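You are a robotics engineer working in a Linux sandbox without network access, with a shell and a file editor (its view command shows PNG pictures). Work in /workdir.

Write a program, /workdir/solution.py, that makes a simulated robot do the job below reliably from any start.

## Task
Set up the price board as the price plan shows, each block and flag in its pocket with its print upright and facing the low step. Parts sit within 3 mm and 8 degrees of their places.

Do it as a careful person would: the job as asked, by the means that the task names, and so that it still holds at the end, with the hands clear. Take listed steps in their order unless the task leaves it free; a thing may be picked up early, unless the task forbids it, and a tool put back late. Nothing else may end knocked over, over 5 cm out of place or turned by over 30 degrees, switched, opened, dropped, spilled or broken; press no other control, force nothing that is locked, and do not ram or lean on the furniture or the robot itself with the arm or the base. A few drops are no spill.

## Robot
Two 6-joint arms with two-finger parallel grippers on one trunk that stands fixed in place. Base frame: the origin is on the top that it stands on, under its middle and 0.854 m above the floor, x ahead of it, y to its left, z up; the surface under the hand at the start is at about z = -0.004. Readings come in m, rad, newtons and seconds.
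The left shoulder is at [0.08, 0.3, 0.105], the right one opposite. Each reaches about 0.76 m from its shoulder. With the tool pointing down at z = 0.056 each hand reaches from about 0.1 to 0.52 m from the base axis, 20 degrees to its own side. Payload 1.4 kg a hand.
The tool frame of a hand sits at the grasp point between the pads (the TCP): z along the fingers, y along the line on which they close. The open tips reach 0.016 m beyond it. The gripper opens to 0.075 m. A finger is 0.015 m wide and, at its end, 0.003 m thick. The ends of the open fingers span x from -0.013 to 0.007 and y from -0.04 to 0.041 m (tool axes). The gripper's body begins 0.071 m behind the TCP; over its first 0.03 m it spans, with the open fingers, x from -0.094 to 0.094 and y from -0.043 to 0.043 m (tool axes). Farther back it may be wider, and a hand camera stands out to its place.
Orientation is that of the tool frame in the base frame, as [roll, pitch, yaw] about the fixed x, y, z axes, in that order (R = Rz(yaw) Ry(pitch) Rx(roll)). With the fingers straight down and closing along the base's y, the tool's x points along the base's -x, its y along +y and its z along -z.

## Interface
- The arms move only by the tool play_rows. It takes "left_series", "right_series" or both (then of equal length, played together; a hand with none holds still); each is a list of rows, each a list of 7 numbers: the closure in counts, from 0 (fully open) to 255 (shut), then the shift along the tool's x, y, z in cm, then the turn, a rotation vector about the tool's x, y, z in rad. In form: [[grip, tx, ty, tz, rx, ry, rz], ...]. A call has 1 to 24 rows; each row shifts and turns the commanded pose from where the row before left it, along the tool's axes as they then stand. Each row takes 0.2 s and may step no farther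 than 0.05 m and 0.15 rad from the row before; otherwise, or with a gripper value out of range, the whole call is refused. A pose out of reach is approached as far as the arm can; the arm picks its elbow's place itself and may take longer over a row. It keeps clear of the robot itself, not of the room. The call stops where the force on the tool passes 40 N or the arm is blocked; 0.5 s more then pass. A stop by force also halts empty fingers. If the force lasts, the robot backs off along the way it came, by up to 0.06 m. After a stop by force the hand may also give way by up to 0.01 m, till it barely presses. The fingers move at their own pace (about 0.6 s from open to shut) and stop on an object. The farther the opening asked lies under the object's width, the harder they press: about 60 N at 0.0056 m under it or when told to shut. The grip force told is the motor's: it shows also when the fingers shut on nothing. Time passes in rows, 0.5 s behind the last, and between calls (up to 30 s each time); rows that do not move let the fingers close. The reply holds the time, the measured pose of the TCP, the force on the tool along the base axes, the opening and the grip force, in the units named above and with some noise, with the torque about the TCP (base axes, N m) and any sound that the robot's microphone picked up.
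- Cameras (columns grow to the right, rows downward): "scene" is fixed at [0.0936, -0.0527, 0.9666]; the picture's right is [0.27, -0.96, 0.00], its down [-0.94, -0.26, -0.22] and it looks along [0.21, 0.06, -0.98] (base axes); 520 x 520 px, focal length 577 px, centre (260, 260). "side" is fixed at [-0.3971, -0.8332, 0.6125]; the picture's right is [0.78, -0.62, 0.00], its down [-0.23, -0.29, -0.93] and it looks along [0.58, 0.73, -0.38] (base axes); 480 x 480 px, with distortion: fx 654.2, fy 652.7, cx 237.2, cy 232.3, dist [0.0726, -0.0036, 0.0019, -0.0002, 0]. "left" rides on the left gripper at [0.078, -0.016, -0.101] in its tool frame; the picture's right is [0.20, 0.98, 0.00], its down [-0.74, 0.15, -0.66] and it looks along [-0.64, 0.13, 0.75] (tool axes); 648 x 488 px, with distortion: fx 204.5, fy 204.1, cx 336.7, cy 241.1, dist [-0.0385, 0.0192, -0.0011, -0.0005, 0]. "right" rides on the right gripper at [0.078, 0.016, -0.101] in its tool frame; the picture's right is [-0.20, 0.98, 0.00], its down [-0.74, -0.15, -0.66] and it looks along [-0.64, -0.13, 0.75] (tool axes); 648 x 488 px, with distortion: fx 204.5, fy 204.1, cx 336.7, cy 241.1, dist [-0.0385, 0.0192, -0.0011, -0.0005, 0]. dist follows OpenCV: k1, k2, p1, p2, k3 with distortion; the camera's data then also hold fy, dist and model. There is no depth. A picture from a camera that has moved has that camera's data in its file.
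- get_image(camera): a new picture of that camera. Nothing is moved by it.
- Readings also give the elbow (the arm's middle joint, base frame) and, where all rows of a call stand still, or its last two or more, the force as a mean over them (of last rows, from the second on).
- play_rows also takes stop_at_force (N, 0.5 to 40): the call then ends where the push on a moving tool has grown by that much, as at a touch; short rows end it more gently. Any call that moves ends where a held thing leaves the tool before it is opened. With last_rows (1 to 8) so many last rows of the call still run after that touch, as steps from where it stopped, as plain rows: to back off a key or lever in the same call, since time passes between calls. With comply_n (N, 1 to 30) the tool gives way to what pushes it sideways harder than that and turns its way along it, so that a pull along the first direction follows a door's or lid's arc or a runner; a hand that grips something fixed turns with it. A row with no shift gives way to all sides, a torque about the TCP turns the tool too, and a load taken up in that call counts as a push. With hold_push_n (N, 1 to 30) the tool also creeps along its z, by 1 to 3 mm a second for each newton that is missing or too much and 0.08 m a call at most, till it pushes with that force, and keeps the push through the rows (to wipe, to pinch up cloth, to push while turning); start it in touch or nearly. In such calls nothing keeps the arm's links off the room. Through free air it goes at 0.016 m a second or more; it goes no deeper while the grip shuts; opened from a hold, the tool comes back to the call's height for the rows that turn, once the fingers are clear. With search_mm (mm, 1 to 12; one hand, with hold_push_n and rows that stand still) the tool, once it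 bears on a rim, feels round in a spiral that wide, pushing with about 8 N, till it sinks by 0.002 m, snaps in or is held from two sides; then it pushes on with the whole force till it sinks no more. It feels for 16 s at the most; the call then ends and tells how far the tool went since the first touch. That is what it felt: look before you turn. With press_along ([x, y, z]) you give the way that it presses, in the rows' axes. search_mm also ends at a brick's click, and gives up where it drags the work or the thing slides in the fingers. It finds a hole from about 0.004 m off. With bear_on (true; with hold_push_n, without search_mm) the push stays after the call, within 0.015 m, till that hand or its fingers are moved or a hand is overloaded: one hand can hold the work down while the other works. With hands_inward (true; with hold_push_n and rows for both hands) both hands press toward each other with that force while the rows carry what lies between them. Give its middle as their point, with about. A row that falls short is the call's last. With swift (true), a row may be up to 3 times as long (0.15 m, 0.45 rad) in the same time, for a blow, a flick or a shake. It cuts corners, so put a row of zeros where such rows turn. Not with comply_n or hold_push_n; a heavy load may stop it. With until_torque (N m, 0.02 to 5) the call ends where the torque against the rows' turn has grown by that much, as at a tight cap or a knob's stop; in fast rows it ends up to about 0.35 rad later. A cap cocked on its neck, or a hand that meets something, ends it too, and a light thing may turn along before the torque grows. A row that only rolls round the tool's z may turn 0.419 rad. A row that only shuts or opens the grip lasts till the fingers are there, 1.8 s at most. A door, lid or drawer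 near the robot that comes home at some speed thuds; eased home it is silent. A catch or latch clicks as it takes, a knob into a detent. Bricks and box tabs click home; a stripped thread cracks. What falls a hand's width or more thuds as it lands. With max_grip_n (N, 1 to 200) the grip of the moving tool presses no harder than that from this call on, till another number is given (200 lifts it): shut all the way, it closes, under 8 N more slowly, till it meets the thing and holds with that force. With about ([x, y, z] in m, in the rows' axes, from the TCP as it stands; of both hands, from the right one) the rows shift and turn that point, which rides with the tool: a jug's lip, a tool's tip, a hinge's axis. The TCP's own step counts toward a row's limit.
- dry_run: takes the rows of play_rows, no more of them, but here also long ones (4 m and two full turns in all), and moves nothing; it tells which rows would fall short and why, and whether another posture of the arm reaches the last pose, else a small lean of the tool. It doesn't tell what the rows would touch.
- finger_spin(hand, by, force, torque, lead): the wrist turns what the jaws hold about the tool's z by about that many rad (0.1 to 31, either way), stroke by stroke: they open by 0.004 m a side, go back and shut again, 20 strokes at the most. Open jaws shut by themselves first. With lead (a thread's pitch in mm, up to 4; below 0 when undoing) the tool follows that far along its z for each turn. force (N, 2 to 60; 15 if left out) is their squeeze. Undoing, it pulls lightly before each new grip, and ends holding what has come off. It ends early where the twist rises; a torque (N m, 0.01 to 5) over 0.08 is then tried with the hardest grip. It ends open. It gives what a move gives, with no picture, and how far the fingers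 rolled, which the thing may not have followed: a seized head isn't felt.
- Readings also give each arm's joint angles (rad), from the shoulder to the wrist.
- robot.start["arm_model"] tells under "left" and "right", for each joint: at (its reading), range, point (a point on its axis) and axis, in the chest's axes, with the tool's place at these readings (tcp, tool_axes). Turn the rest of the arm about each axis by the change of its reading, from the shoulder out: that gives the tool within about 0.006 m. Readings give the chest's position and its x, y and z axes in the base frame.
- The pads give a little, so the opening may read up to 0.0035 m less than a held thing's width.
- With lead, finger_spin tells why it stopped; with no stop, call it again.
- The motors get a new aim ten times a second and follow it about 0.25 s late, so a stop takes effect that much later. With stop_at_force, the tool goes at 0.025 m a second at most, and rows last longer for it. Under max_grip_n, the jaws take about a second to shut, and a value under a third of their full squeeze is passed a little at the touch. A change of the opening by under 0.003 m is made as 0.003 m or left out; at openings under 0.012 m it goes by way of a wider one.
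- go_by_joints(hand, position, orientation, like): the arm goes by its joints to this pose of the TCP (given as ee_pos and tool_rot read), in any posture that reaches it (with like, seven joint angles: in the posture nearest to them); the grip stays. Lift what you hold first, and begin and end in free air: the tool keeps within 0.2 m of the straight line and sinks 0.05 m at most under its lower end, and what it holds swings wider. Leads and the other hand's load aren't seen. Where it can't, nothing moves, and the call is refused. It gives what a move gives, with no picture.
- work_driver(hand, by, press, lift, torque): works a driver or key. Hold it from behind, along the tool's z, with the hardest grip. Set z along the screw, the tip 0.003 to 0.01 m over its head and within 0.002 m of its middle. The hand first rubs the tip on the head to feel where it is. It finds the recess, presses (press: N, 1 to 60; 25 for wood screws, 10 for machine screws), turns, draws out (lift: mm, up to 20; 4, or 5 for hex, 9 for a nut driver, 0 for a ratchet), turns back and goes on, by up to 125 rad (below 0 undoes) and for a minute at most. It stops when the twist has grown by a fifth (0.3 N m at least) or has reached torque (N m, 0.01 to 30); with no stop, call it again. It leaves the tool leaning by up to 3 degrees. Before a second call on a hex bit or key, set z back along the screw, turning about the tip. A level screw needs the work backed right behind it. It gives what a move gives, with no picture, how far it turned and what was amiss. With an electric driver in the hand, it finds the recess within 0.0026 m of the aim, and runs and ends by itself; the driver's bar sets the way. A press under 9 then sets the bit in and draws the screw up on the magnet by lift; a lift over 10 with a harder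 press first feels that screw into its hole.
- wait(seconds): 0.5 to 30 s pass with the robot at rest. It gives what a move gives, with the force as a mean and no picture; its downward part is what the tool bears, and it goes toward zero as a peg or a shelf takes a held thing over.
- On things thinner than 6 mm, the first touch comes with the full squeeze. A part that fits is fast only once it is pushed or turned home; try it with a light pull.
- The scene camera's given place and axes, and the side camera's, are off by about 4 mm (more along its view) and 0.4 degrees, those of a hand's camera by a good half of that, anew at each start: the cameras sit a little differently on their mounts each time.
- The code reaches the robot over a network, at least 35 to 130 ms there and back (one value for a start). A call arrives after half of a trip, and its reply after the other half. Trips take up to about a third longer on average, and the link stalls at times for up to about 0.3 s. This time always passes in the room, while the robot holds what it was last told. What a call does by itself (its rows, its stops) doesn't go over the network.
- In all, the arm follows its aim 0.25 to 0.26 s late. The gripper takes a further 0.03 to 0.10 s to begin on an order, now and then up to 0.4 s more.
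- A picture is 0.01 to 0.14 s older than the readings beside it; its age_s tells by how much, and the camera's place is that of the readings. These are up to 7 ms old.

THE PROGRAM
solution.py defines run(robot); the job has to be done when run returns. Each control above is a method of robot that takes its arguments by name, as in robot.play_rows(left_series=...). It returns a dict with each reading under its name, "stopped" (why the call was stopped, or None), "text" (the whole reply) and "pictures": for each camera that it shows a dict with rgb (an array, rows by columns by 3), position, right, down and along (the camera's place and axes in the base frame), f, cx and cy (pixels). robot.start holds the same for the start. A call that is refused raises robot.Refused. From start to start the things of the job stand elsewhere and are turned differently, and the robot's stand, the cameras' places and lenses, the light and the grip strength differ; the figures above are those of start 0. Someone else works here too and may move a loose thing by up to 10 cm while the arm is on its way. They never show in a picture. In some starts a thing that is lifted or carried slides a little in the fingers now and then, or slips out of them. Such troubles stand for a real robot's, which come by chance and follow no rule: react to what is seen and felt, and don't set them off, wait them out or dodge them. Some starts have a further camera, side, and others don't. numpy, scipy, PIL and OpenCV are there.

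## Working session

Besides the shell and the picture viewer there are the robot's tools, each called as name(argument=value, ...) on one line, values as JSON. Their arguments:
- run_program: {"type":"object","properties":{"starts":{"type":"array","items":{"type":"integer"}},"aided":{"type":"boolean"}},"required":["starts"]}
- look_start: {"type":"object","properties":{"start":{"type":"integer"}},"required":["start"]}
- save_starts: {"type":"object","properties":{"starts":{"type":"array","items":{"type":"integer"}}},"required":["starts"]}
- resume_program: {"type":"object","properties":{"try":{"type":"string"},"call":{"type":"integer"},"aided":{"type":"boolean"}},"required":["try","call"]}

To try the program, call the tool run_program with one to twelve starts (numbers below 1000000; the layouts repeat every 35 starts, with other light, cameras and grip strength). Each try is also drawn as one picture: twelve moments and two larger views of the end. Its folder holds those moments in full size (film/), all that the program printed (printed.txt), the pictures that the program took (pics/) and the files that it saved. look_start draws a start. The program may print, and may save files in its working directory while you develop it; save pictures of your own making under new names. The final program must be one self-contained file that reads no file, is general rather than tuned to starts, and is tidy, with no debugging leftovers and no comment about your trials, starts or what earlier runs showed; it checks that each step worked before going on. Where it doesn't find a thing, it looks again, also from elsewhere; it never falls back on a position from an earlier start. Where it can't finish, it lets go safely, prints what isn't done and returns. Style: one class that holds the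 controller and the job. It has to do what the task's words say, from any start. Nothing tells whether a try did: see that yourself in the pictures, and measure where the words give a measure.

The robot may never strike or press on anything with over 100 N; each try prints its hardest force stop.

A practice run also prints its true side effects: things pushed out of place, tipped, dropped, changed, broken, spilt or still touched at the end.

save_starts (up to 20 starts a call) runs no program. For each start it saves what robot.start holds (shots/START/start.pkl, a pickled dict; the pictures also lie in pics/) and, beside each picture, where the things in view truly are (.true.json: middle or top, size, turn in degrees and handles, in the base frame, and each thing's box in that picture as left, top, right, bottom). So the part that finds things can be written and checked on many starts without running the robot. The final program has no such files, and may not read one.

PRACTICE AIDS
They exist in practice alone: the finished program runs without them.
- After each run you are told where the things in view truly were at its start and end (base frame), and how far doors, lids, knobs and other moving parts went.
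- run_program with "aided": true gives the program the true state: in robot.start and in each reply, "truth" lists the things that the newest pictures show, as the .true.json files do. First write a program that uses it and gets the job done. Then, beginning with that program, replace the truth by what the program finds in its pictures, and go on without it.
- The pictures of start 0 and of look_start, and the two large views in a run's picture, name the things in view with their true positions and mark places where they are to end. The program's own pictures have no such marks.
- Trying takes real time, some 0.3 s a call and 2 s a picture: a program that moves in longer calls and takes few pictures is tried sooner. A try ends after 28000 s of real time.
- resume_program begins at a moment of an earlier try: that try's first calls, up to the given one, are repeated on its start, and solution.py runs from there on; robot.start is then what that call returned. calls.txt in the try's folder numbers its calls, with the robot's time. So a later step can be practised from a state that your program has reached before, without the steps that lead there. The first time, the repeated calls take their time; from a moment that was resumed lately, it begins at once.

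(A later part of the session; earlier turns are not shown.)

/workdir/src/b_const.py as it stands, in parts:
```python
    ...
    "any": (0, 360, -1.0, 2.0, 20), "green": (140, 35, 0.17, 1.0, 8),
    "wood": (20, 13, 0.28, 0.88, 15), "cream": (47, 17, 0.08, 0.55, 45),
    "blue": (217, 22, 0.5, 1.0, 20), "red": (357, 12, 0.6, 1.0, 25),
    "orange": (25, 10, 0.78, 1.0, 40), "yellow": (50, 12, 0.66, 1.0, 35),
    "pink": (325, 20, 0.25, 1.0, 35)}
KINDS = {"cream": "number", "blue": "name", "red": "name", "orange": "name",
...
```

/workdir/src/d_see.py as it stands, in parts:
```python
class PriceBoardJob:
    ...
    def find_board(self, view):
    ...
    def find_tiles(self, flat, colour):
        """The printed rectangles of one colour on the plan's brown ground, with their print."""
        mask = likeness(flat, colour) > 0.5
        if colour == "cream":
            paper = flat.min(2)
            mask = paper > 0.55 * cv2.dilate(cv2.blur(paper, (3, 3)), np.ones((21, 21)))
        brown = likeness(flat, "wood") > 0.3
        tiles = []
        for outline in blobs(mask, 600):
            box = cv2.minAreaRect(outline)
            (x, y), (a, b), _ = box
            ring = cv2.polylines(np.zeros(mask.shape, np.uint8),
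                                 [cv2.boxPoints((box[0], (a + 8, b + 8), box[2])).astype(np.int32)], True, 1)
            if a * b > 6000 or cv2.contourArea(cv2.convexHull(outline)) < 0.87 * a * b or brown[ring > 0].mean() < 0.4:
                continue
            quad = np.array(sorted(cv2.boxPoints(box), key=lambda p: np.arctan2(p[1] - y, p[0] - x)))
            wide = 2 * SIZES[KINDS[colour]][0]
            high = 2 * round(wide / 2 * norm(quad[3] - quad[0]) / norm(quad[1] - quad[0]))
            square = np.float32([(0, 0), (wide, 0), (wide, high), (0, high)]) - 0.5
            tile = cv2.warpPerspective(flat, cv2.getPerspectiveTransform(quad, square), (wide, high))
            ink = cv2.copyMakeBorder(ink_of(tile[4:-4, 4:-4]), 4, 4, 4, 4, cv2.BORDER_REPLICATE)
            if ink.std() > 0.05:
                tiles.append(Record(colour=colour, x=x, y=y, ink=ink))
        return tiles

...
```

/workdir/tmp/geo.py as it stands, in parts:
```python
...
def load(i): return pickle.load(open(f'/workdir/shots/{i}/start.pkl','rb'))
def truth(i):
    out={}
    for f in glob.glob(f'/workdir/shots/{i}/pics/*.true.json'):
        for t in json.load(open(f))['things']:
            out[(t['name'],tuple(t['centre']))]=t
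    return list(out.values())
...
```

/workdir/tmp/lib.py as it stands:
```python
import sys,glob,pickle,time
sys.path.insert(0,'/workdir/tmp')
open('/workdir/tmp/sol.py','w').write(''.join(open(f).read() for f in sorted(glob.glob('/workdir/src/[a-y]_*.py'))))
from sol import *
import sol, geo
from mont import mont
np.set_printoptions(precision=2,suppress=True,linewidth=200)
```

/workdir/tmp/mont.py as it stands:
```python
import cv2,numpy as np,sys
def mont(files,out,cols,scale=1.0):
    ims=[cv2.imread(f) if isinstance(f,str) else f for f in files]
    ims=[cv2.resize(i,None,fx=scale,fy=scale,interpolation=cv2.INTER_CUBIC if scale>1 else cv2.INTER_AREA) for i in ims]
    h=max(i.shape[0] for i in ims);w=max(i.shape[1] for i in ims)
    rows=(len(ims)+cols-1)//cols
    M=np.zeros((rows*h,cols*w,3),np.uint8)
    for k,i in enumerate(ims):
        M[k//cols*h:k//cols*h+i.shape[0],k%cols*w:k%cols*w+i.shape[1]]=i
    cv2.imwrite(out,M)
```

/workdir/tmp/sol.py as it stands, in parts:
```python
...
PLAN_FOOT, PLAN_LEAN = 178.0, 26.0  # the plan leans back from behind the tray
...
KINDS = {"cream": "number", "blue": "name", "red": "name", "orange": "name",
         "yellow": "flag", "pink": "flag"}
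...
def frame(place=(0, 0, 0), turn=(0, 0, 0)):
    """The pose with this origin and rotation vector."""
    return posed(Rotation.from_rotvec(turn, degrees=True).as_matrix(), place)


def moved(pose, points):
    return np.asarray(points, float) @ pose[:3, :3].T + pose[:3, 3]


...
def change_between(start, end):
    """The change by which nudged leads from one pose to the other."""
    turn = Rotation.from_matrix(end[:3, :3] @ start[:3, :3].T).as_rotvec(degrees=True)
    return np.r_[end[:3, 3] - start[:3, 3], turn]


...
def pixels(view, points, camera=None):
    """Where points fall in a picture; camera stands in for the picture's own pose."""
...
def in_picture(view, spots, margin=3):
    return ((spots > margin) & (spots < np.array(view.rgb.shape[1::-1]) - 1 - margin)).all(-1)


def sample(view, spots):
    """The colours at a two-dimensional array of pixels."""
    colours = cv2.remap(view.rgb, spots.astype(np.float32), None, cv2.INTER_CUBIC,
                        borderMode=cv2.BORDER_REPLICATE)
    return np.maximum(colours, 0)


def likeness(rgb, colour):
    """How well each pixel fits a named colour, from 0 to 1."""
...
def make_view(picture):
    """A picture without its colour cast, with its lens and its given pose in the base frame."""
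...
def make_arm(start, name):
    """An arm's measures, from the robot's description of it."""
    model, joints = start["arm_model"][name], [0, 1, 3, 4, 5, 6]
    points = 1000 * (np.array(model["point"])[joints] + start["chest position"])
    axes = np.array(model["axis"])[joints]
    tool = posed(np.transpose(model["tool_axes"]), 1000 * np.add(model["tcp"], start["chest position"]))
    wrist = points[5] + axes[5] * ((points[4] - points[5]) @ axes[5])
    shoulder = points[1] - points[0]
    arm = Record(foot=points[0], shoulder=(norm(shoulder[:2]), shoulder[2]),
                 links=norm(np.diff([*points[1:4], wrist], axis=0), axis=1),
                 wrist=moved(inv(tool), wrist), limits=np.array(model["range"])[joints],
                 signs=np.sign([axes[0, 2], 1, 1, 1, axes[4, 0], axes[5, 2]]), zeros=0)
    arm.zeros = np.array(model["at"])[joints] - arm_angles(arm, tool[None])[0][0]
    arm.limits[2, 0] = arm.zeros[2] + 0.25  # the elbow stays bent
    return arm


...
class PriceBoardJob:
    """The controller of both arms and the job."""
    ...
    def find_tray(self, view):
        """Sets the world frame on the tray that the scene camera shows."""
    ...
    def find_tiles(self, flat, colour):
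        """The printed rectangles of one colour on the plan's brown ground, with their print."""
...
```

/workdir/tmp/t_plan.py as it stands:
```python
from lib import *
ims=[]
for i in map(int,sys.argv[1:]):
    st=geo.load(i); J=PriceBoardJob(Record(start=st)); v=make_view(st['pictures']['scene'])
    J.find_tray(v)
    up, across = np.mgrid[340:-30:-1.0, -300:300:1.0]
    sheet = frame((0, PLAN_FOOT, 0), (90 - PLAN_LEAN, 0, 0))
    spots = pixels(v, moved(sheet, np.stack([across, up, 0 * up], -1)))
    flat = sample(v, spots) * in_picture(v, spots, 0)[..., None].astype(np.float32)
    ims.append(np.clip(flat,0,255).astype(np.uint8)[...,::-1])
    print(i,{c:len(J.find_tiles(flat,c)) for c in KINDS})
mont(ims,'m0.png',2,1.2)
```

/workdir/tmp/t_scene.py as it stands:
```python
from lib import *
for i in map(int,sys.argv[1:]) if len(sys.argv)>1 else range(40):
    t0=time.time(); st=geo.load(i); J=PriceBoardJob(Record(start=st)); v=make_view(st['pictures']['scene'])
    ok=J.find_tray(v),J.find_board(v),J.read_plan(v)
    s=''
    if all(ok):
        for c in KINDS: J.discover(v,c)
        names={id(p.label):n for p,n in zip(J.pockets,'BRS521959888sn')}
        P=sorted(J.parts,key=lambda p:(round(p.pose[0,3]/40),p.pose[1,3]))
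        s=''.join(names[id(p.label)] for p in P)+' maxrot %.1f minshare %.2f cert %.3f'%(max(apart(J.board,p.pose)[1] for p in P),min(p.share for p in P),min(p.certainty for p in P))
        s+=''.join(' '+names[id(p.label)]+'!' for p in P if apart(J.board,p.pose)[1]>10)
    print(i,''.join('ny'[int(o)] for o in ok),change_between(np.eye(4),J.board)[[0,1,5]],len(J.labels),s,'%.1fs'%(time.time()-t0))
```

View /workdir/tmp/m0.png

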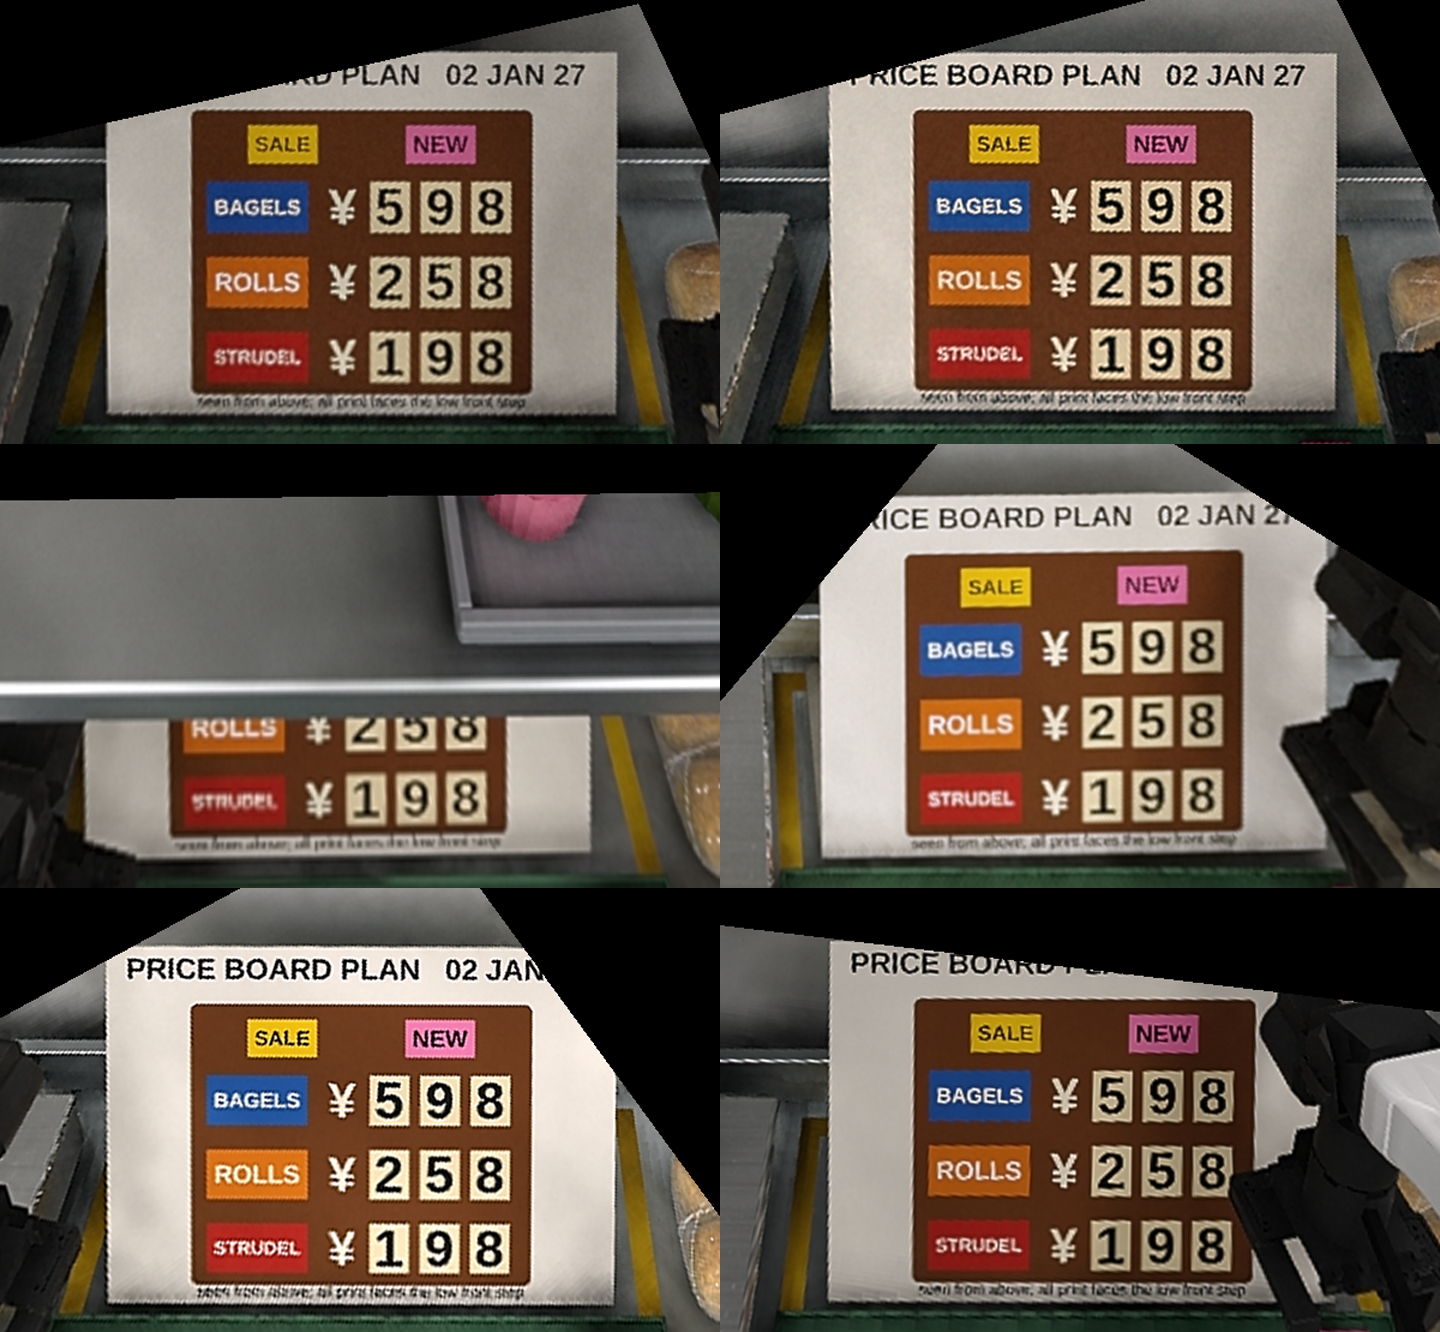

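```bash
cd /workdir/tmp && cat > t_col.py <<'EOF'
from lib import *
# colour statistics of plan tiles & parts over all starts
spots={'yellow':(215,108),'pink':(345,108),'blue':(180,157),'orange':(180,219),'red':(180,281),'cream':(311,190),'brown':(300,130),'brown2':(290,205),'brown3':(290,265)}
S={k:[] for k in spots}
for i in range(40):
    if i%35 in (4,8): continue
    st=geo.load(i); J=PriceBoardJob(Record(start=st)); v=make_view(st['pictures']['scene'])
    J.find_tray(v)
    up, across = np.mgrid[340:-30:-1.0, -300:300:1.0]
    sheet = frame((0, PLAN_FOOT, 0), (90 - PLAN_LEAN, 0, 0))
    sp = pixels(v, moved(sheet, np.stack([across, up, 0 * up], -1)))
    flat = sample(v, sp)
    T={c:J.find_tiles(flat,c) for c in KINDS}
    b=T['blue'][0]
    for k,(x,y) in spots.items():
        x=int(x+b.x-214);y=int(y+b.y-173)+2
        c=np.median(flat[y-1:y+2,x-1:x+2].reshape(-1,3),0)
        S[k].append(cv2.cvtColor(c[None,None].astype(np.float32),cv2.COLOR_RGB2HSV)[0,0])
for k,a in S.items():
    a=np.array(a); 
    if k=='red': a[:,0]=(a[:,0]+180)%360-180
    print(k,np.percentile(a,[0,10,50,90,100],axis=0).T.round(2).tolist())
EOF
python3 t_col.py
```

```text
yellow [[46.23, 46.52, 47.01, 48.13, 53.25], [0.9, 0.92, 0.93, 0.95, 0.96], [161.23, 178.14, 205.5, 239.97, 259.22]]
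pink [[324.86, 333.47, 334.63, 335.75, 340.7], [0.4, 0.47, 0.48, 0.52, 0.53], [165.12, 175.43, 204.69, 234.7, 258.42]]
blue [[214.18, 215.19, 216.85, 218.75, 219.75], [0.73, 0.75, 0.78, 0.8, 0.84], [103.83, 111.62, 135.38, 158.43, 191.44]]
orange [[24.11, 25.23, 26.85, 28.48, 28.81], [0.87, 0.89, 0.91, 0.92, 0.96], [132.62, 154.73, 182.01, 219.52, 259.87]]
red [[1.08, 1.66, 2.65, 3.31, 3.98], [0.8, 0.82, 0.84, 0.86, 0.89], [121.61, 129.18, 150.1, 182.32, 219.16]]
cream [[32.68, 34.63, 37.29, 39.62, 51.37], [0.11, 0.21, 0.24, 0.27, 0.28], [177.66, 199.42, 229.4, 258.14, 268.17]]
brown [[20.67, 20.91, 21.66, 22.66, 23.47], [0.69, 0.7, 0.73, 0.76, 0.78], [68.11, 76.95, 92.58, 111.78, 136.65]]
brown2 [[18.96, 21.03, 22.07, 22.85, 24.0], [0.69, 0.7, 0.72, 0.76, 0.77], [72.07, 75.51, 93.84, 112.9, 136.97]]
brown3 [[18.95, 20.67, 21.8, 22.84, 23.27], [0.68, 0.7, 0.73, 0.75, 0.77], [77.2, 78.99, 96.26, 117.31, 145.93]]
```

```bash
cd /workdir && python3 - <<'EOF'
import re
s=open('src/d_see.py').read()
s=s.replace("""            if ink.std() > 0.05:
""","""            if ink.std() > 0.05 and (likeness(tile, colour) > 0.3).mean() > 0.35:
""")
open('src/d_see.py','w').write(s)
s=open('src/b_const.py').read()
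s=s.replace('"cream": (47, 17, 0.08, 0.55, 45)','"cream": (44, 22, 0.08, 0.5, 45)').replace('"red": (357, 12','"red": (0, 12').replace('"orange": (25, 10, 0.78','"orange": (27, 10, 0.82').replace('"pink": (325, 20','"pink": (330, 20')
open('src/b_const.py','w').write(s)
EOF
cd tmp; python3 t_scene.py
```

```text
0 yyy [107.41 -66.07  -0.05] 10 258889195BSRsn maxrot 1.4 minshare 0.81 cert 0.008 2.5s
1 yyy [104.91 -66.88  -0.04] 10 258889195BSRsns maxrot 89.3 minshare 0.61 cert 0.001 s! 2.5s
2 yyn [104.72 -67.93  -0.  ] 0  0.2s
3 yyn [105.14 -66.36  -0.07] 0  0.2s
4 yyn [104.88 -64.93   0.16] 0  0.2s
5 yyy [104.72 -65.76  -0.2 ] 10 299899199BSRsn maxrot 2.2 minshare 0.78 cert 0.001 3.2s
6 yyy [104.7  -65.95  -0.04] 10 258889195BSRsns maxrot 82.6 minshare 0.61 cert 0.005 s! 3.8s
7 yyy [107.08 -66.45  -0.08] 10 258889195BSRsn maxrot 2.2 minshare 0.58 cert 0.020 2.6s
8 yyn [106.19 -65.55  -0.19] 0  0.2s
9 yyy [105.37 -67.9   -0.05] 10 s258889195BS5sn maxrot 118.0 minshare 0.62 cert 0.000 s! 5! 3.7s
10 yyy [105.08 -66.47   0.01] 10 258889195BSRsns maxrot 85.7 minshare 0.59 cert 0.003 s! 3.2s
11 yyy [104.74 -66.12  -0.12] 10 s258889195BSRsn maxrot 85.3 minshare 0.69 cert 0.002 s! 2.4s
12 yyy [107.66 -66.02   0.05] 10 288889198BSRsns maxrot 88.1 minshare 0.67 cert 0.001 s! 2.9s
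13 yyy [107.25 -65.8   -0.03] 10 258889195BSRsn maxrot 1.3 minshare 0.69 cert 0.017 3.7s
14 yyy [105.19 -67.25  -0.08] 10 258889195BSRsns maxrot 84.0 minshare 0.67 cert 0.001 s! 4.1s
15 yyn [104.46 -66.16  -0.04] 0  0.2s
16 yyy [107.02 -66.19   0.03] 10 s258889195BSRs maxrot 81.0 minshare 0.65 cert 0.006 s! 2.7s
17 yyy [103.95 -65.49   0.01] 10 298889198BSRsn maxrot 178.8 minshare 0.78 cert 0.002 9! 2.2s
18 yyy [104.33 -64.22  -0.01] 10 s298889199BSRsn maxrot 88.1 minshare 0.71 cert 0.001 s! 4.0s
19 yyn [105.29 -67.52  -0.12] 0  0.3s
20 yyn [107.3  -66.42  -0.03] 0  0.2s
21 yyy [107.52 -66.37  -0.04] 10 258889195BSRsn maxrot 3.7 minshare 0.79 cert 0.015 2.4s
22 yyy [107.41 -66.46  -0.08] 10 258899195BSRsn maxrot 2.0 minshare 0.82 cert 0.001 3.1s
23 yyy [104.54 -66.1    0.05] 10 258889195BSRsn maxrot 2.3 minshare 0.74 cert 0.015 2.8s
24 yyy [105.11 -67.35  -0.01] 10 258889195BSRsn maxrot 2.1 minshare 0.71 cert 0.008 3.0s
25 yyn [105.11 -63.75  -0.03] 0  0.2s
26 yyy [107.31 -66.21  -0.03] 10 s258889195BSRsn maxrot 80.9 minshare 0.60 cert 0.007 s! 2.6s
27 yyy [107.94 -66.28  -0.03] 10 258889195BSRsn maxrot 2.2 minshare 0.74 cert 0.026 2.4s
28 yyy [106.05 -68.    -0.08] 10 258889195BSRsns maxrot 88.7 minshare 0.62 cert 0.001 s! 2.7s
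29 yyy [107.06 -66.33  -0.02] 10 258889195BSsn maxrot 1.5 minshare 0.95 cert 0.026 3.4s
30 yyy [104.5  -64.3    0.05] 10 s298889199BSRsn maxrot 88.9 minshare 0.64 cert 0.001 s! 3.2s
31 yyn [104.78 -66.29   0.07] 0  0.2s
32 yyn [107.57 -65.84  -0.01] 0  0.2s
33 yyn [107.54 -65.76  -0.02] 0  0.2s
34 yyy [105.73 -66.67  -0.07] 10 258889195BSRsn maxrot 2.0 minshare 0.74 cert 0.012 3.1s
35 yyy [105.08 -67.37  -0.06] 10 288889198BSRsn maxrot 2.4 minshare 0.79 cert 0.007 2.3s
36 yyn [105.19 -64.12  -0.  ] 0  0.2s
37 yyy [104.01 -68.35  -0.05] 10 258899195BSRsns maxrot 86.1 minshare 0.65 cert 0.001 s! 2.4s
38 yyy [104.5  -67.71   0.03] 10 258889195BSRsns5 maxrot 128.2 minshare 0.58 cert 0.000 s! 5! 3.0s
39 yyy [105.41 -67.41  -0.12] 10 258899195BSsns maxrot 80.2 minshare 0.63 cert 0.004 s! 2.7s
```

```bash
cd /workdir/tmp && rm -f m0.png; python3 t_plan.py 2 3 15 19 20 25 31 32 33 36
```

```text
2 {'cream': 10, 'blue': 1, 'red': 1, 'orange': 1, 'yellow': 1, 'pink': 1}
3 {'cream': 9, 'blue': 1, 'red': 1, 'orange': 0, 'yellow': 1, 'pink': 1}
15 {'cream': 10, 'blue': 1, 'red': 1, 'orange': 1, 'yellow': 1, 'pink': 1}
19 {'cream': 9, 'blue': 1, 'red': 1, 'orange': 0, 'yellow': 1, 'pink': 1}
20 {'cream': 10, 'blue': 1, 'red': 1, 'orange': 1, 'yellow': 1, 'pink': 1}
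25 {'cream': 10, 'blue': 1, 'red': 1, 'orange': 1, 'yellow': 1, 'pink': 1}
31 {'cream': 10, 'blue': 1, 'red': 1, 'orange': 1, 'yellow': 1, 'pink': 1}
32 {'cream': 10, 'blue': 1, 'red': 1, 'orange': 1, 'yellow': 1, 'pink': 1}
33 {'cream': 10, 'blue': 1, 'red': 1, 'orange': 1, 'yellow': 1, 'pink': 1}
36 {'cream': 9, 'blue': 1, 'red': 1, 'orange': 0, 'yellow': 1, 'pink': 1}
```

View /workdir/tmp/m0.png

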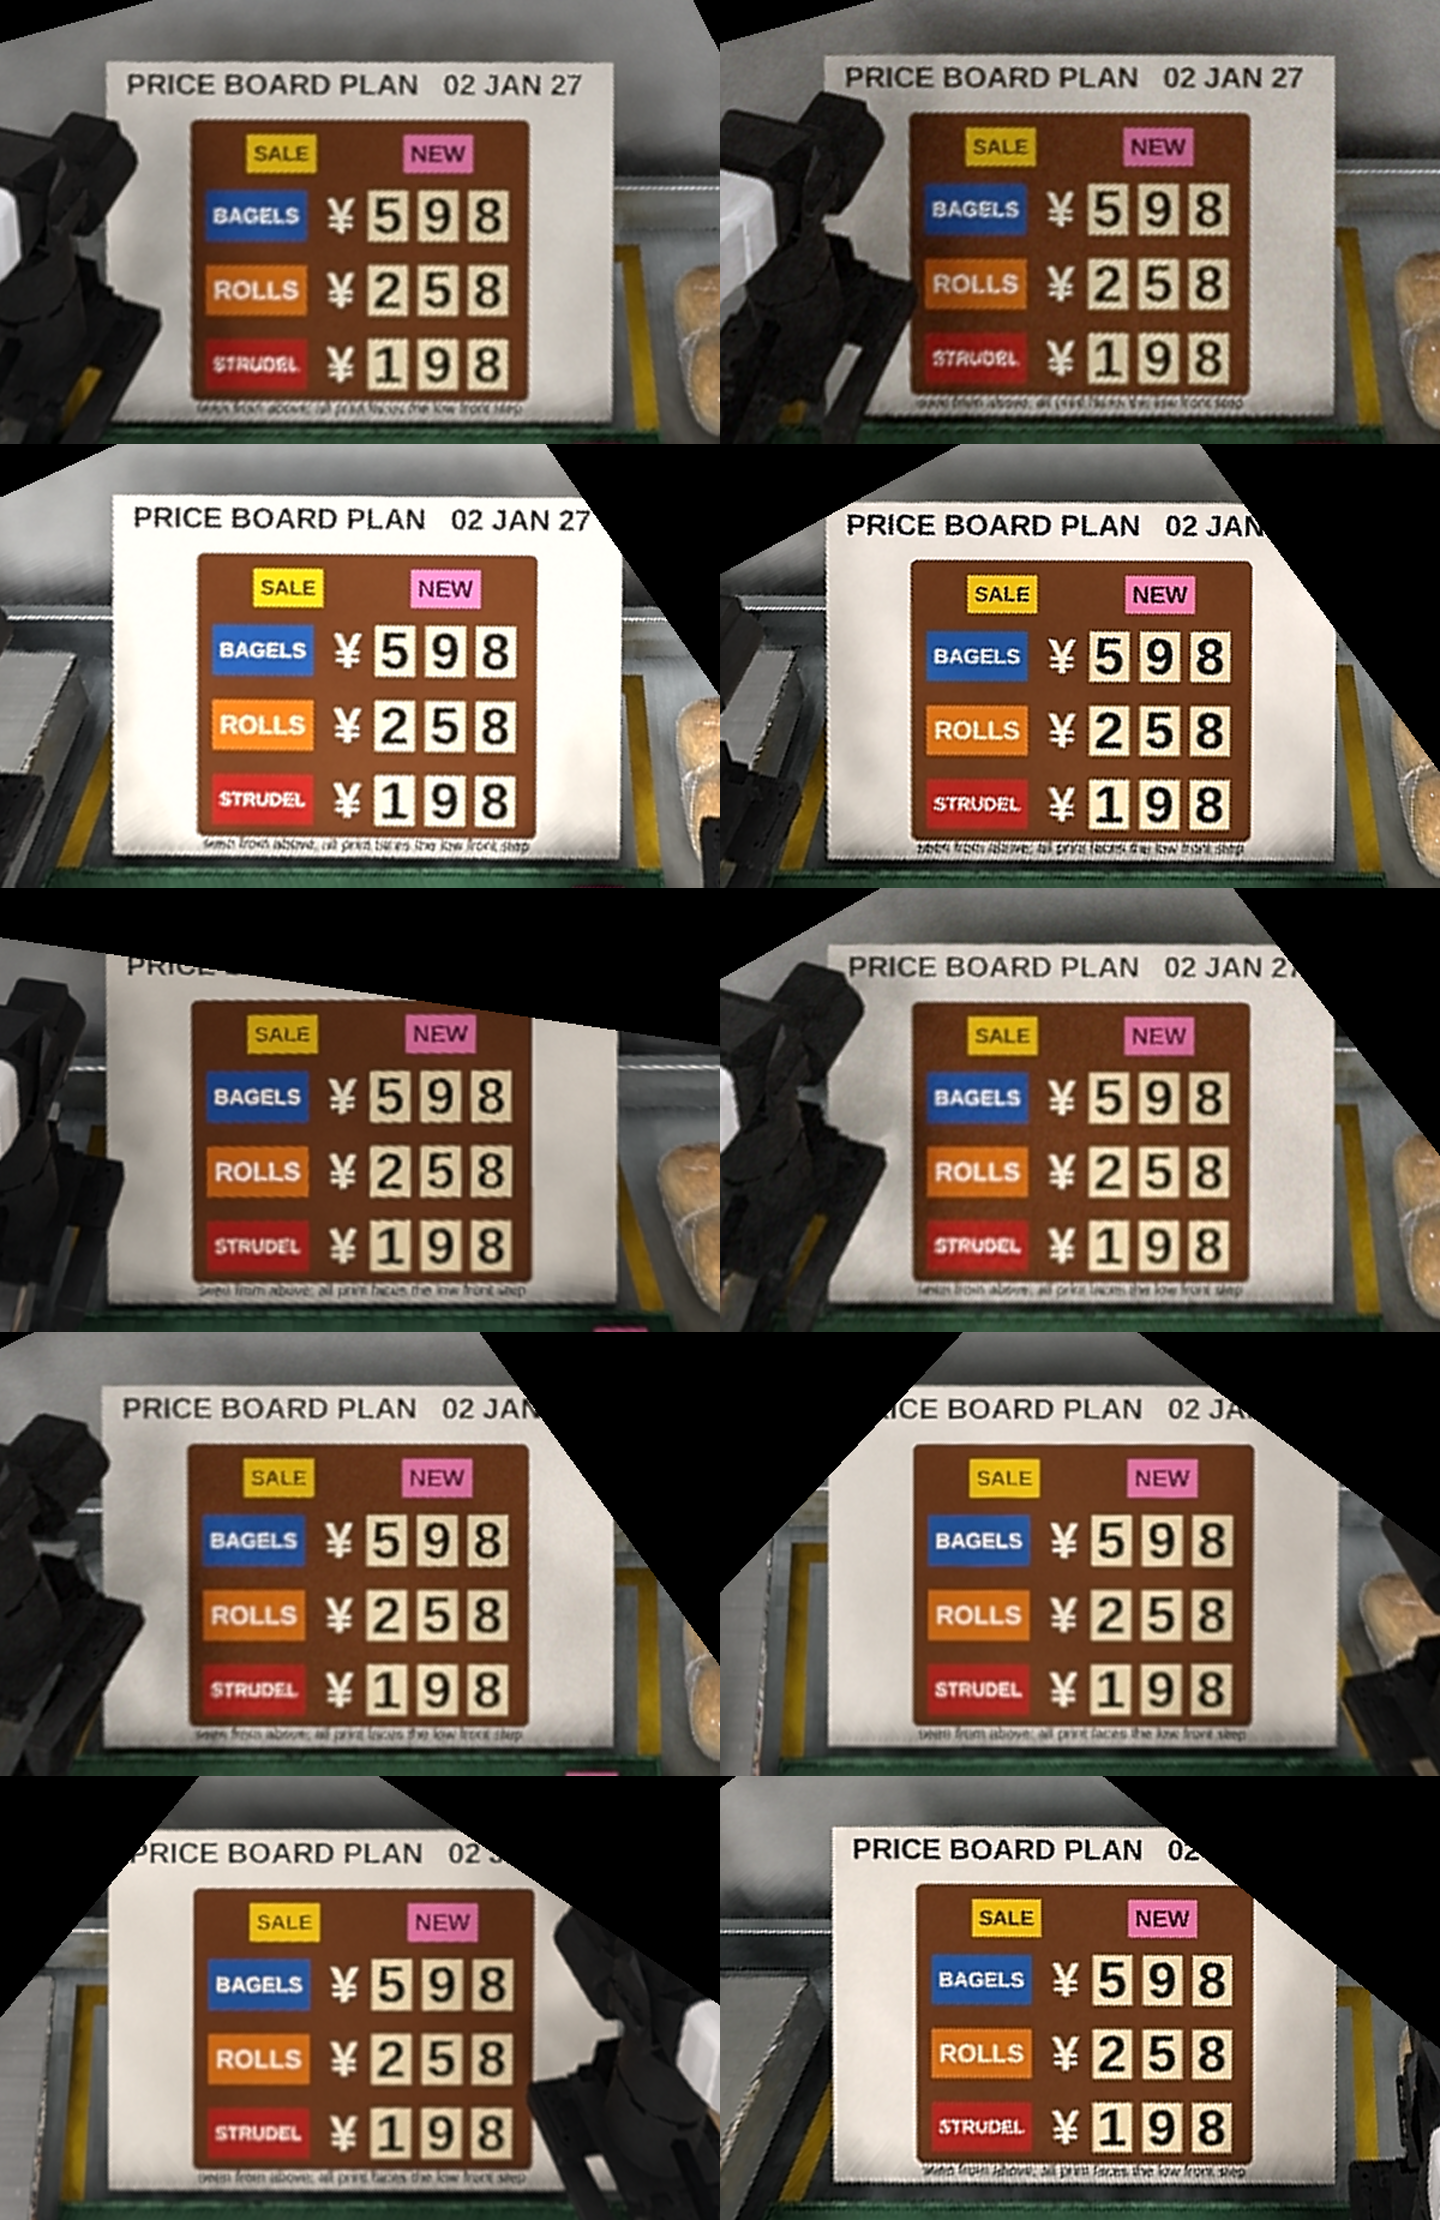

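```bash
cd /workdir && python3 - <<'EOF'
s=open('src/d_see.py').read()
s=s.replace("""        mask = likeness(flat, colour) > 0.5
        if colour == "cream":
            paper = flat.min(2)
            mask = paper > 0.55 * cv2.dilate(cv2.blur(paper, (3, 3)), np.ones((21, 21)))
        brown = likeness(flat, "wood") > 0.3
""","""        smooth = cv2.GaussianBlur(flat, (0, 0), 1)
        brown = likeness(smooth, "wood") > 0.3
        mask = likeness(smooth, colour) > 0.5
        if colour == "cream":
            mask = smooth.min(2) > 0.55 * cv2.dilate(smooth.min(2), np.ones((21, 21)))
""")
s=s.replace("""            if a * b > 6000 or cv2.contourArea(cv2.convexHull(outline)) < 0.87 * a * b or brown[ring > 0].mean() < 0.4:
                continue
""","""            filled = cv2.contourArea(cv2.convexHull(outline)) / (a * b)
            if not (1100 < a * b < 6000 and filled > 0.87 and brown[ring > 0].mean() > 0.4):
                continue
""")
open('src/d_see.py','w').write(s)
EOF
cd tmp; python3 t_plan.py $(seq 0 39) | grep -v "'cream': 9, 'blue': 1, 'red': 1, 'orange': 1, 'yellow': 1, 'pink': 1"; python3 - <<'EOF'
import json
print(json.dumps(json.load(open('/workdir/shots/0/pics/000_scene.true.json')))[:1500])
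EOF
```

```text
3 {'cream': 10, 'blue': 1, 'red': 1, 'orange': 0, 'yellow': 1, 'pink': 1}
4 {'cream': 4, 'blue': 0, 'red': 1, 'orange': 1, 'yellow': 0, 'pink': 0}
8 {'cream': 6, 'blue': 0, 'red': 1, 'orange': 1, 'yellow': 0, 'pink': 0}
9 {'cream': 10, 'blue': 1, 'red': 1, 'orange': 1, 'yellow': 1, 'pink': 1}
15 {'cream': 10, 'blue': 1, 'red': 1, 'orange': 1, 'yellow': 1, 'pink': 1}
16 {'cream': 10, 'blue': 1, 'red': 1, 'orange': 1, 'yellow': 1, 'pink': 1}
20 {'cream': 10, 'blue': 1, 'red': 1, 'orange': 1, 'yellow': 1, 'pink': 1}
25 {'cream': 10, 'blue': 1, 'red': 1, 'orange': 1, 'yellow': 1, 'pink': 1}
28 {'cream': 10, 'blue': 1, 'red': 1, 'orange': 1, 'yellow': 1, 'pink': 1}
29 {'cream': 10, 'blue': 1, 'red': 1, 'orange': 1, 'yellow': 1, 'pink': 1}
31 {'cream': 10, 'blue': 1, 'red': 1, 'orange': 1, 'yellow': 1, 'pink': 1}
32 {'cream': 10, 'blue': 1, 'red': 1, 'orange': 1, 'yellow': 1, 'pink': 1}
33 {'cream': 10, 'blue': 1, 'red': 1, 'orange': 1, 'yellow': 1, 'pink': 1}
{"time_s": 0.0, "things": [{"name": "strudel name block", "centre": [0.439, -0.02, 0.02], "size": [0.06, 0.026, 0.026], "yaw": -89.0, "tilt": 0, "foot_top_z": [0.007, 0.033], "box": [277, 179, 315, 205]}, {"name": "number block", "centre": [0.266, 0.136, 0.02], "size": [0.022, 0.026, 0.026], "yaw": -89.0, "tilt": 0, "foot_top_z": [0.007, 0.033], "box": [170, 252, 188, 272]}, {"name": "number block", "centre": [0.325, 0.137, 0.02], "size": [0.022, 0.026, 0.026], "yaw": -89.0, "tilt": 0, "foot_top_z": [0.007, 0.033], "box": [180, 219, 198, 240]}, {"name": "number block", "centre": [0.441, 0.196, 0.02], "size": [0.022, 0.026, 0.026], "yaw": -89.0, "tilt": 0, "foot_top_z": [0.007, 0.033], "box": [167, 148, 185, 169]}, {"name": "rolls name block", "centre": [0.441, -0.115, 0.02], "size": [0.06, 0.026, 0.026],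 "yaw": -89.0, "tilt": 0, "foot_top_z": [0.007, 0.033], "box": [330, 192, 369, 218]}, {"name": "number block", "centre": [0.206, 0.19, 0.02], "size": [0.022, 0.026, 0.026], "yaw": -89.0, "tilt": 0, "foot_top_z": [0.007, 0.033], "box": [127, 277, 147, 298]}, {"name": "number block", "centre": [0.265, 0.192, 0.02], "size": [0.022, 0.026, 0.026], "yaw": -89.0, "tilt": 0, "foot_top_z": [0.007, 0.033], "box": [137, 244, 157, 264]}, {"name": "number block", "centre": [0.383, 0.195, 0.02], "size": [0.022, 0.026, 0.026], "yaw": -89.0, "tilt": 0, "foot_top_z": [0.007, 0.033], "box": [158, 179, 176, 200]}, {"name": "bagels name block", "centre": [0.436, 0.075, 0.02], "size": [0.06, 0.02
```

```bash
cd /workdir/tmp && cat > t_plan2.py <<'EOF'
from lib import *
ims=[]
for i in map(int,sys.argv[1:]):
    st=geo.load(i); J=PriceBoardJob(Record(start=st)); v=make_view(st['pictures']['scene'])
    J.find_tray(v)
    up, across = np.mgrid[340:-30:-1.0, -300:300:1.0]
    sheet = frame((0, PLAN_FOOT, 0), (90 - PLAN_LEAN, 0, 0))
    spots = pixels(v, moved(sheet, np.stack([across, up, 0 * up], -1)))
    flat = sample(v, spots) * in_picture(v, spots, 0)[..., None].astype(np.float32)
    print(i,[(int(t.x),int(t.y),t.ink.shape) for t in J.find_tiles(flat,'cream')])
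    sm=cv2.GaussianBlur(flat,(0,0),1)
    ims.append((255*np.dstack([likeness(sm,'orange'),sm.min(2) > 0.55 * cv2.dilate(sm.min(2), np.ones((21, 21))),likeness(sm,'wood')])).astype(np.uint8))
mont(ims,'m0.png',2,1)
EOF
rm -f m0.png; python3 t_plan2.py 3 9
```

```text
3 [(322, 173, (58, 44)), (407, 173, (56, 44)), (365, 174, (56, 44)), (406, 298, (56, 44)), (406, 236, (54, 44)), (365, 236, (56, 44)), (323, 298, (56, 44)), (365, 298, (56, 44)), (323, 236, (56, 44)), (212, 236, (10, 44))]
9 [(366, 179, (58, 44)), (407, 242, (56, 44)), (366, 242, (56, 44)), (324, 242, (56, 44)), (324, 180, (56, 44)), (408, 180, (58, 44)), (366, 303, (58, 44)), (324, 303, (58, 44)), (407, 303, (56, 44)), (215, 241, (10, 44))]
```

View /workdir/tmp/m0.png

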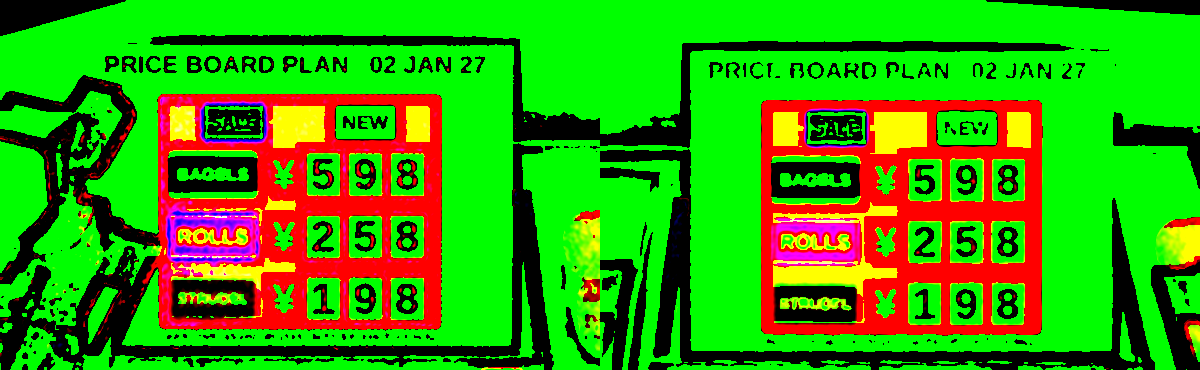

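```bash
cd /workdir && python3 - <<'EOF'
s=open('src/d_see.py').read()
s=s.replace("""        mask = likeness(smooth, colour) > 0.5
""","""        brown &= smooth.max(2) < 1.35 * np.median(np.append(smooth.max(2)[brown], 0))
        mask = (likeness(smooth, colour) > 0.5) & ~brown
""")
s=s.replace("if not (1100 < a * b < 6000 and filled","if not (min(a, b) > 24 and 1100 < a * b < 6000 and filled")
open('src/d_see.py','w').write(s)
EOF
cd tmp; python3 t_plan.py $(seq 0 39) | grep -v "'cream': 9, 'blue': 1, 'red': 1, 'orange': 1, 'yellow': 1, 'pink': 1"
cat > t_tray.py <<'EOF'
from lib import *
ims=[]
print(sorted({t['name'] for i in range(35) for t in geo.truth(i)}))
for i in map(int,sys.argv[1:]):
    st=geo.load(i); J=PriceBoardJob(Record(start=st)); v=make_view(st['pictures']['scene'])
    J.find_tray(v); J.find_board(v)
    T=J.board@frame((-105,64.4,0))
    y,x=np.mgrid[190:-190:-0.8,-275:275:0.8]
    im=sample(v,pixels(v,moved(T,np.stack([x,y,0*x+4.5],-1))))
    im=np.clip(255*(im/255)**0.7,0,255).astype(np.uint8)
    m=((np.abs(np.abs(x)-250)<0.45)&(y%40<8))|((np.abs(np.abs(y)-165)<0.45)&(x%40<8))
    im[m]=(255,0,255)
    ims.append(im[...,::-1])
mont(ims,'m0.png',2,1)
EOF
rm -f m0.png; python3 t_tray.py 0 2 27 25
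```

```text
4 {'cream': 3, 'blue': 0, 'red': 1, 'orange': 0, 'yellow': 0, 'pink': 0}
8 {'cream': 6, 'blue': 0, 'red': 1, 'orange': 1, 'yellow': 0, 'pink': 0}
['bagels name block', 'new flag', 'number block', 'price board', 'rolls name block', 'rusk pouch', 'sale flag', 'shop scale', 'shop scale tare button', 'strudel name block']
```

View /workdir/tmp/m0.png

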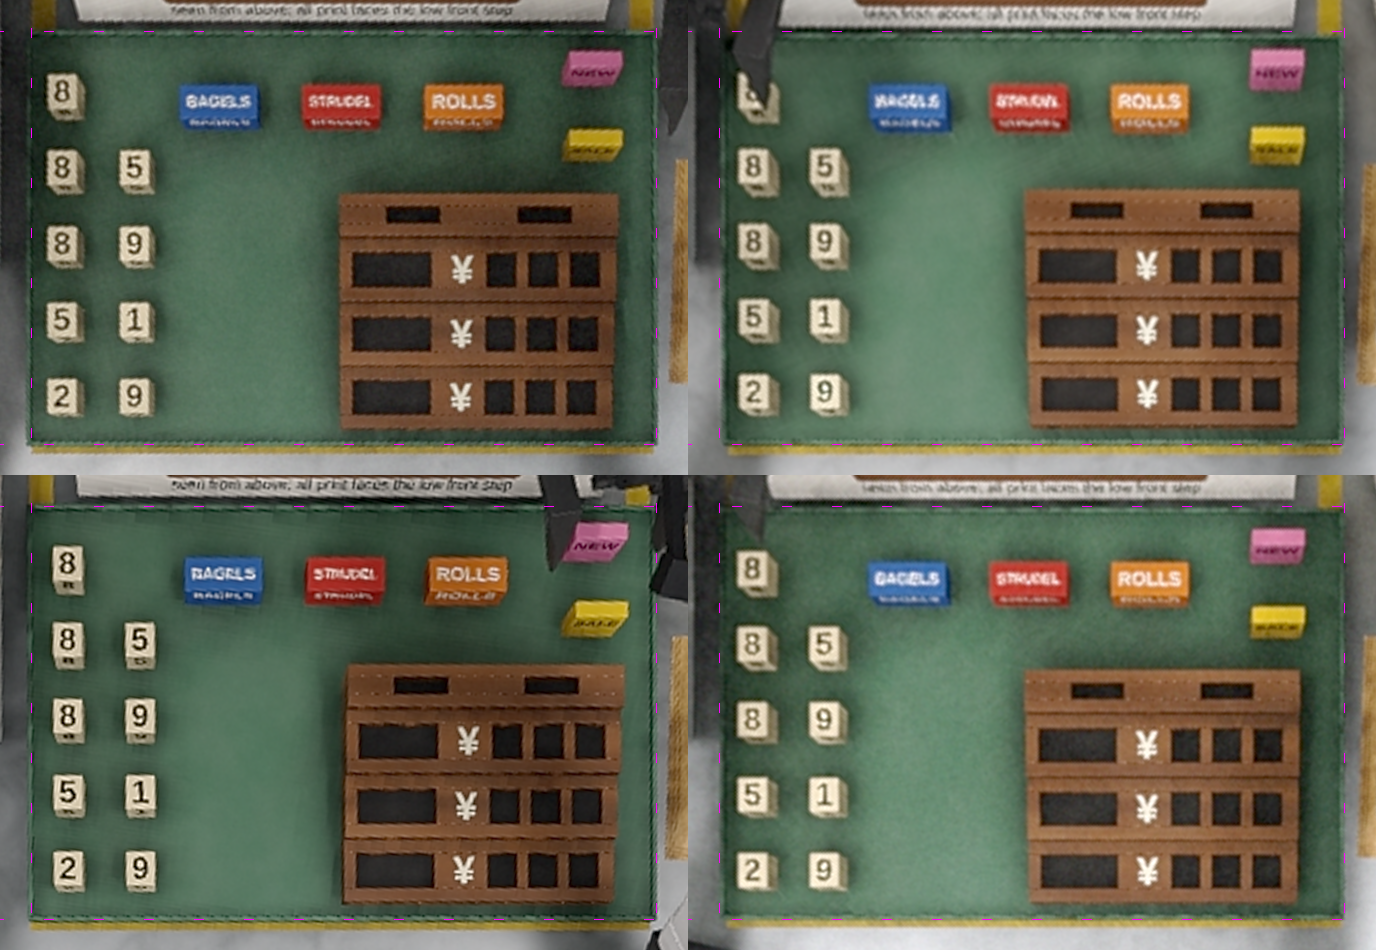

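```bash
cd /workdir/tmp && python3 - <<'EOF'
from lib import *
for i in range(40):
    for t in geo.truth(i):
        if t['name']=='price board': print(i,t)
st=geo.load(0)
J=PriceBoardJob(Record(start=st))
for h in J.hands: print(h.arm, h.mount_shifts)
print(st['arm_model']['left'])
# scale in tray frame
for i in range(0,35,3):
    st=geo.load(i); J=PriceBoardJob(Record(start=st)); v=make_view(st['pictures']['scene']); J.find_tray(v)
    T={t['name']:t for t in geo.truth(i)}
    s=T['shop scale']
    print(i,change_between(np.eye(4),J.base)[[0,1,2,5]],moved(J.base,1000*np.array(s['centre'])),s['size'],s['yaw']+change_between(np.eye(4),J.base)[5])
EOF
```

```text
16 {'name': 'price board', 'centre': [0.269, -0.176, 0.03], 'size': [0.212, 0.176, 0.042], 'yaw': -102.0, 'tilt': 0, 'foot_top_z': [0.009, 0.051]}
24 {'name': 'price board', 'centre': [0.286, -0.175, 0.03], 'size': [0.212, 0.176, 0.042], 'yaw': -102.0, 'tilt': 0, 'foot_top_z': [0.009, 0.051]}
27 {'name': 'price board', 'centre': [0.27, -0.197, 0.027], 'size': [0.212, 0.176, 0.042], 'yaw': -102.0, 'tilt': 0, 'foot_top_z': [0.006, 0.048]}
30 {'name': 'price board', 'centre': [0.273, -0.174, 0.025], 'size': [0.212, 0.176, 0.042], 'yaw': -102.0, 'tilt': 0, 'foot_top_z': [0.004, 0.046]}
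33 {'name': 'price board', 'centre': [0.273, -0.193, 0.031], 'size': [0.212, 0.176, 0.042], 'yaw': -101.0, 'tilt': 0, 'foot_top_z': [0.01, 0.052]}
namespace(foot=array([ 59.9, 300. ,  64.1]), shoulder=(np.float64(20.000249998437532), np.float64(40.900000000000006)), links=array([264.03, 252.24,  73.99]), wrist=array([ -43.92,    0.07, -166.34]), limits=array([[-2.58,  3.02],
       [-1.54,  2.06],
       [ 0.49,  3.05],
       [-1.54,  1.54],
       [ 0.03,  3.11],
       [-2.06,  2.06]]), signs=array([-1.,  1.,  1.,  1.,  1.,  1.]), zeros=array([0.  , 1.57, 0.24, 1.33, 1.57, 0.  ])) [array([-1.48,  1.75,  0.83])]
namespace(foot=array([  59.9, -300. ,   64.1]), shoulder=(np.float64(20.000999975001264), np.float64(40.900000000000006)), links=array([263.99, 252.31,  74.  ]), wrist=array([ -43.97,   -0.02, -166.25]), limits=array([[-2.58,  3.02],
       [-1.54,  2.06],
       [ 0.49,  3.05],
       [-1.54,  1.54],
       [ 0.03,  3.11],
       [-2.06,  2.06]]), signs=array([ 1.,  1.,  1.,  1., -1., -1.]), zeros=array([0.  , 1.57, 0.24, 1.33, 1.57, 0.  ])) [array([-0.72,  0.16,  0.72])]
{'at': [0.00524, 0.43825, 0.0, 1.31371, 1.39487, 1.56469, 0.00628], 'range': [[-2.58309, 3.01942], [-1.53589, 2.05949], [0.0, 0.0], [0.03491, 3.05433], [-1.53589, 1.53589], [0.03491, 3.10669], [-2.05949, 2.05949]], 'point': [[0.06, 0.3, -0.0409], [0.08, 0.2999, 0.0], [0.08, 0.2999, 0.0], [0.192, 0.2993, 0.2391], [0.4438, 0.2979, 0.254], [0.4829, 0.2978, 0.1798], [0.4432, 0.2978, 0.1447]], 'axis': [[0.0, 0.0, -1.0], [0.0053, 1.0, 0.0], [0.0, 0.0, 0.0], [0.0053, 1.0, 0.0], [0.0053, 1.0, 0.0], [1.0, -0.0053, -0.0052], [0.0052, 0.006, 1.0]], 'slides': [False, False, False, False, False, False, False], 'tcp': [0.3986, 0.2969, 0.0139], 'tool_axes': [[-1.0, -0.0009, 0.0052], [-0.0009, 1.0, -0.006],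 [-0.0052, -0.006, -1.0]]}
0 [ -30.43 -333.09    1.19   88.79] [-421.19  158.9   207.94] [0.32, 0.36, 0.42] -0.20881872193177742Traceback (most recent call last):
  File "<stdin>", line 13, in <module>
KeyError: 'shop scale'
```

```bash
cd /workdir/tmp && cat > t_scale.py <<'EOF'
from lib import *
ims=[]
n=0
for i in range(35):
    st=geo.load(i)
    if 'side' not in st['pictures']: continue
    J=PriceBoardJob(Record(start=st)); v=make_view(st['pictures']['scene']); J.find_tray(v)
    s=make_view(st['pictures']['side']); s.pose=J.base@s.given
    c=pixels(s,np.array([-300,50,60.]))
    if not in_picture(s,c,60): continue
    im=np.clip(s.rgb,0,255).astype(np.uint8)[...,::-1]
    k=3
    im=cv2.resize(im,None,fx=k,fy=k,interpolation=cv2.INTER_CUBIC)
    for z,col in ((-6,(0,255,0)),(100,(0,0,255))):
        q=pixels(s,np.array([(-261,-21,z),(-261,339,z),(-581,339,z),(-581,-21,z)],float))
        cv2.polylines(im,[((q+.5)*k).astype(np.int32)],True,col,1)
    x,y=(c*k).astype(int)
    ims.append(im[max(y-200,0):y+160,max(x-230,0):x+230]); print(i,st['left_ee_pos'],st['right_ee_pos'],J.base[2,3].round(1))
    if len(ims)==9: break
mont(ims,'m0.png',3,1)
EOF
rm -f m0.png; python3 t_scale.py
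```

```text
0 [0.3986, 0.297, 0.119] [0.3984, -0.2968, 0.12] 1.2
2 [0.3976, 0.2975, 0.1157] [0.3955, -0.2971, 0.1228] -7.5
3 [0.3972, 0.2971, 0.1132] [0.3973, -0.2971, 0.1204] 0.4
4 [0.397, 0.297, 0.1245] [0.3977, -0.297, 0.1199] -5.3
7 [0.3979, 0.2968, 0.1028] [0.3975, -0.2967, 0.1206] -2.5
8 [0.3973, 0.2971, 0.1239] [0.3979, -0.2966, 0.1199] -4.7
9 [0.3976, 0.2968, 0.1191] [0.3975, -0.2975, 0.1209] -8.1
10 [0.3962, 0.2967, 0.1423] [0.3983, -0.2968, 0.1187] -5.9
12 [0.3965, 0.2972, 0.135] [0.3976, -0.2968, 0.1197] -4.0
```

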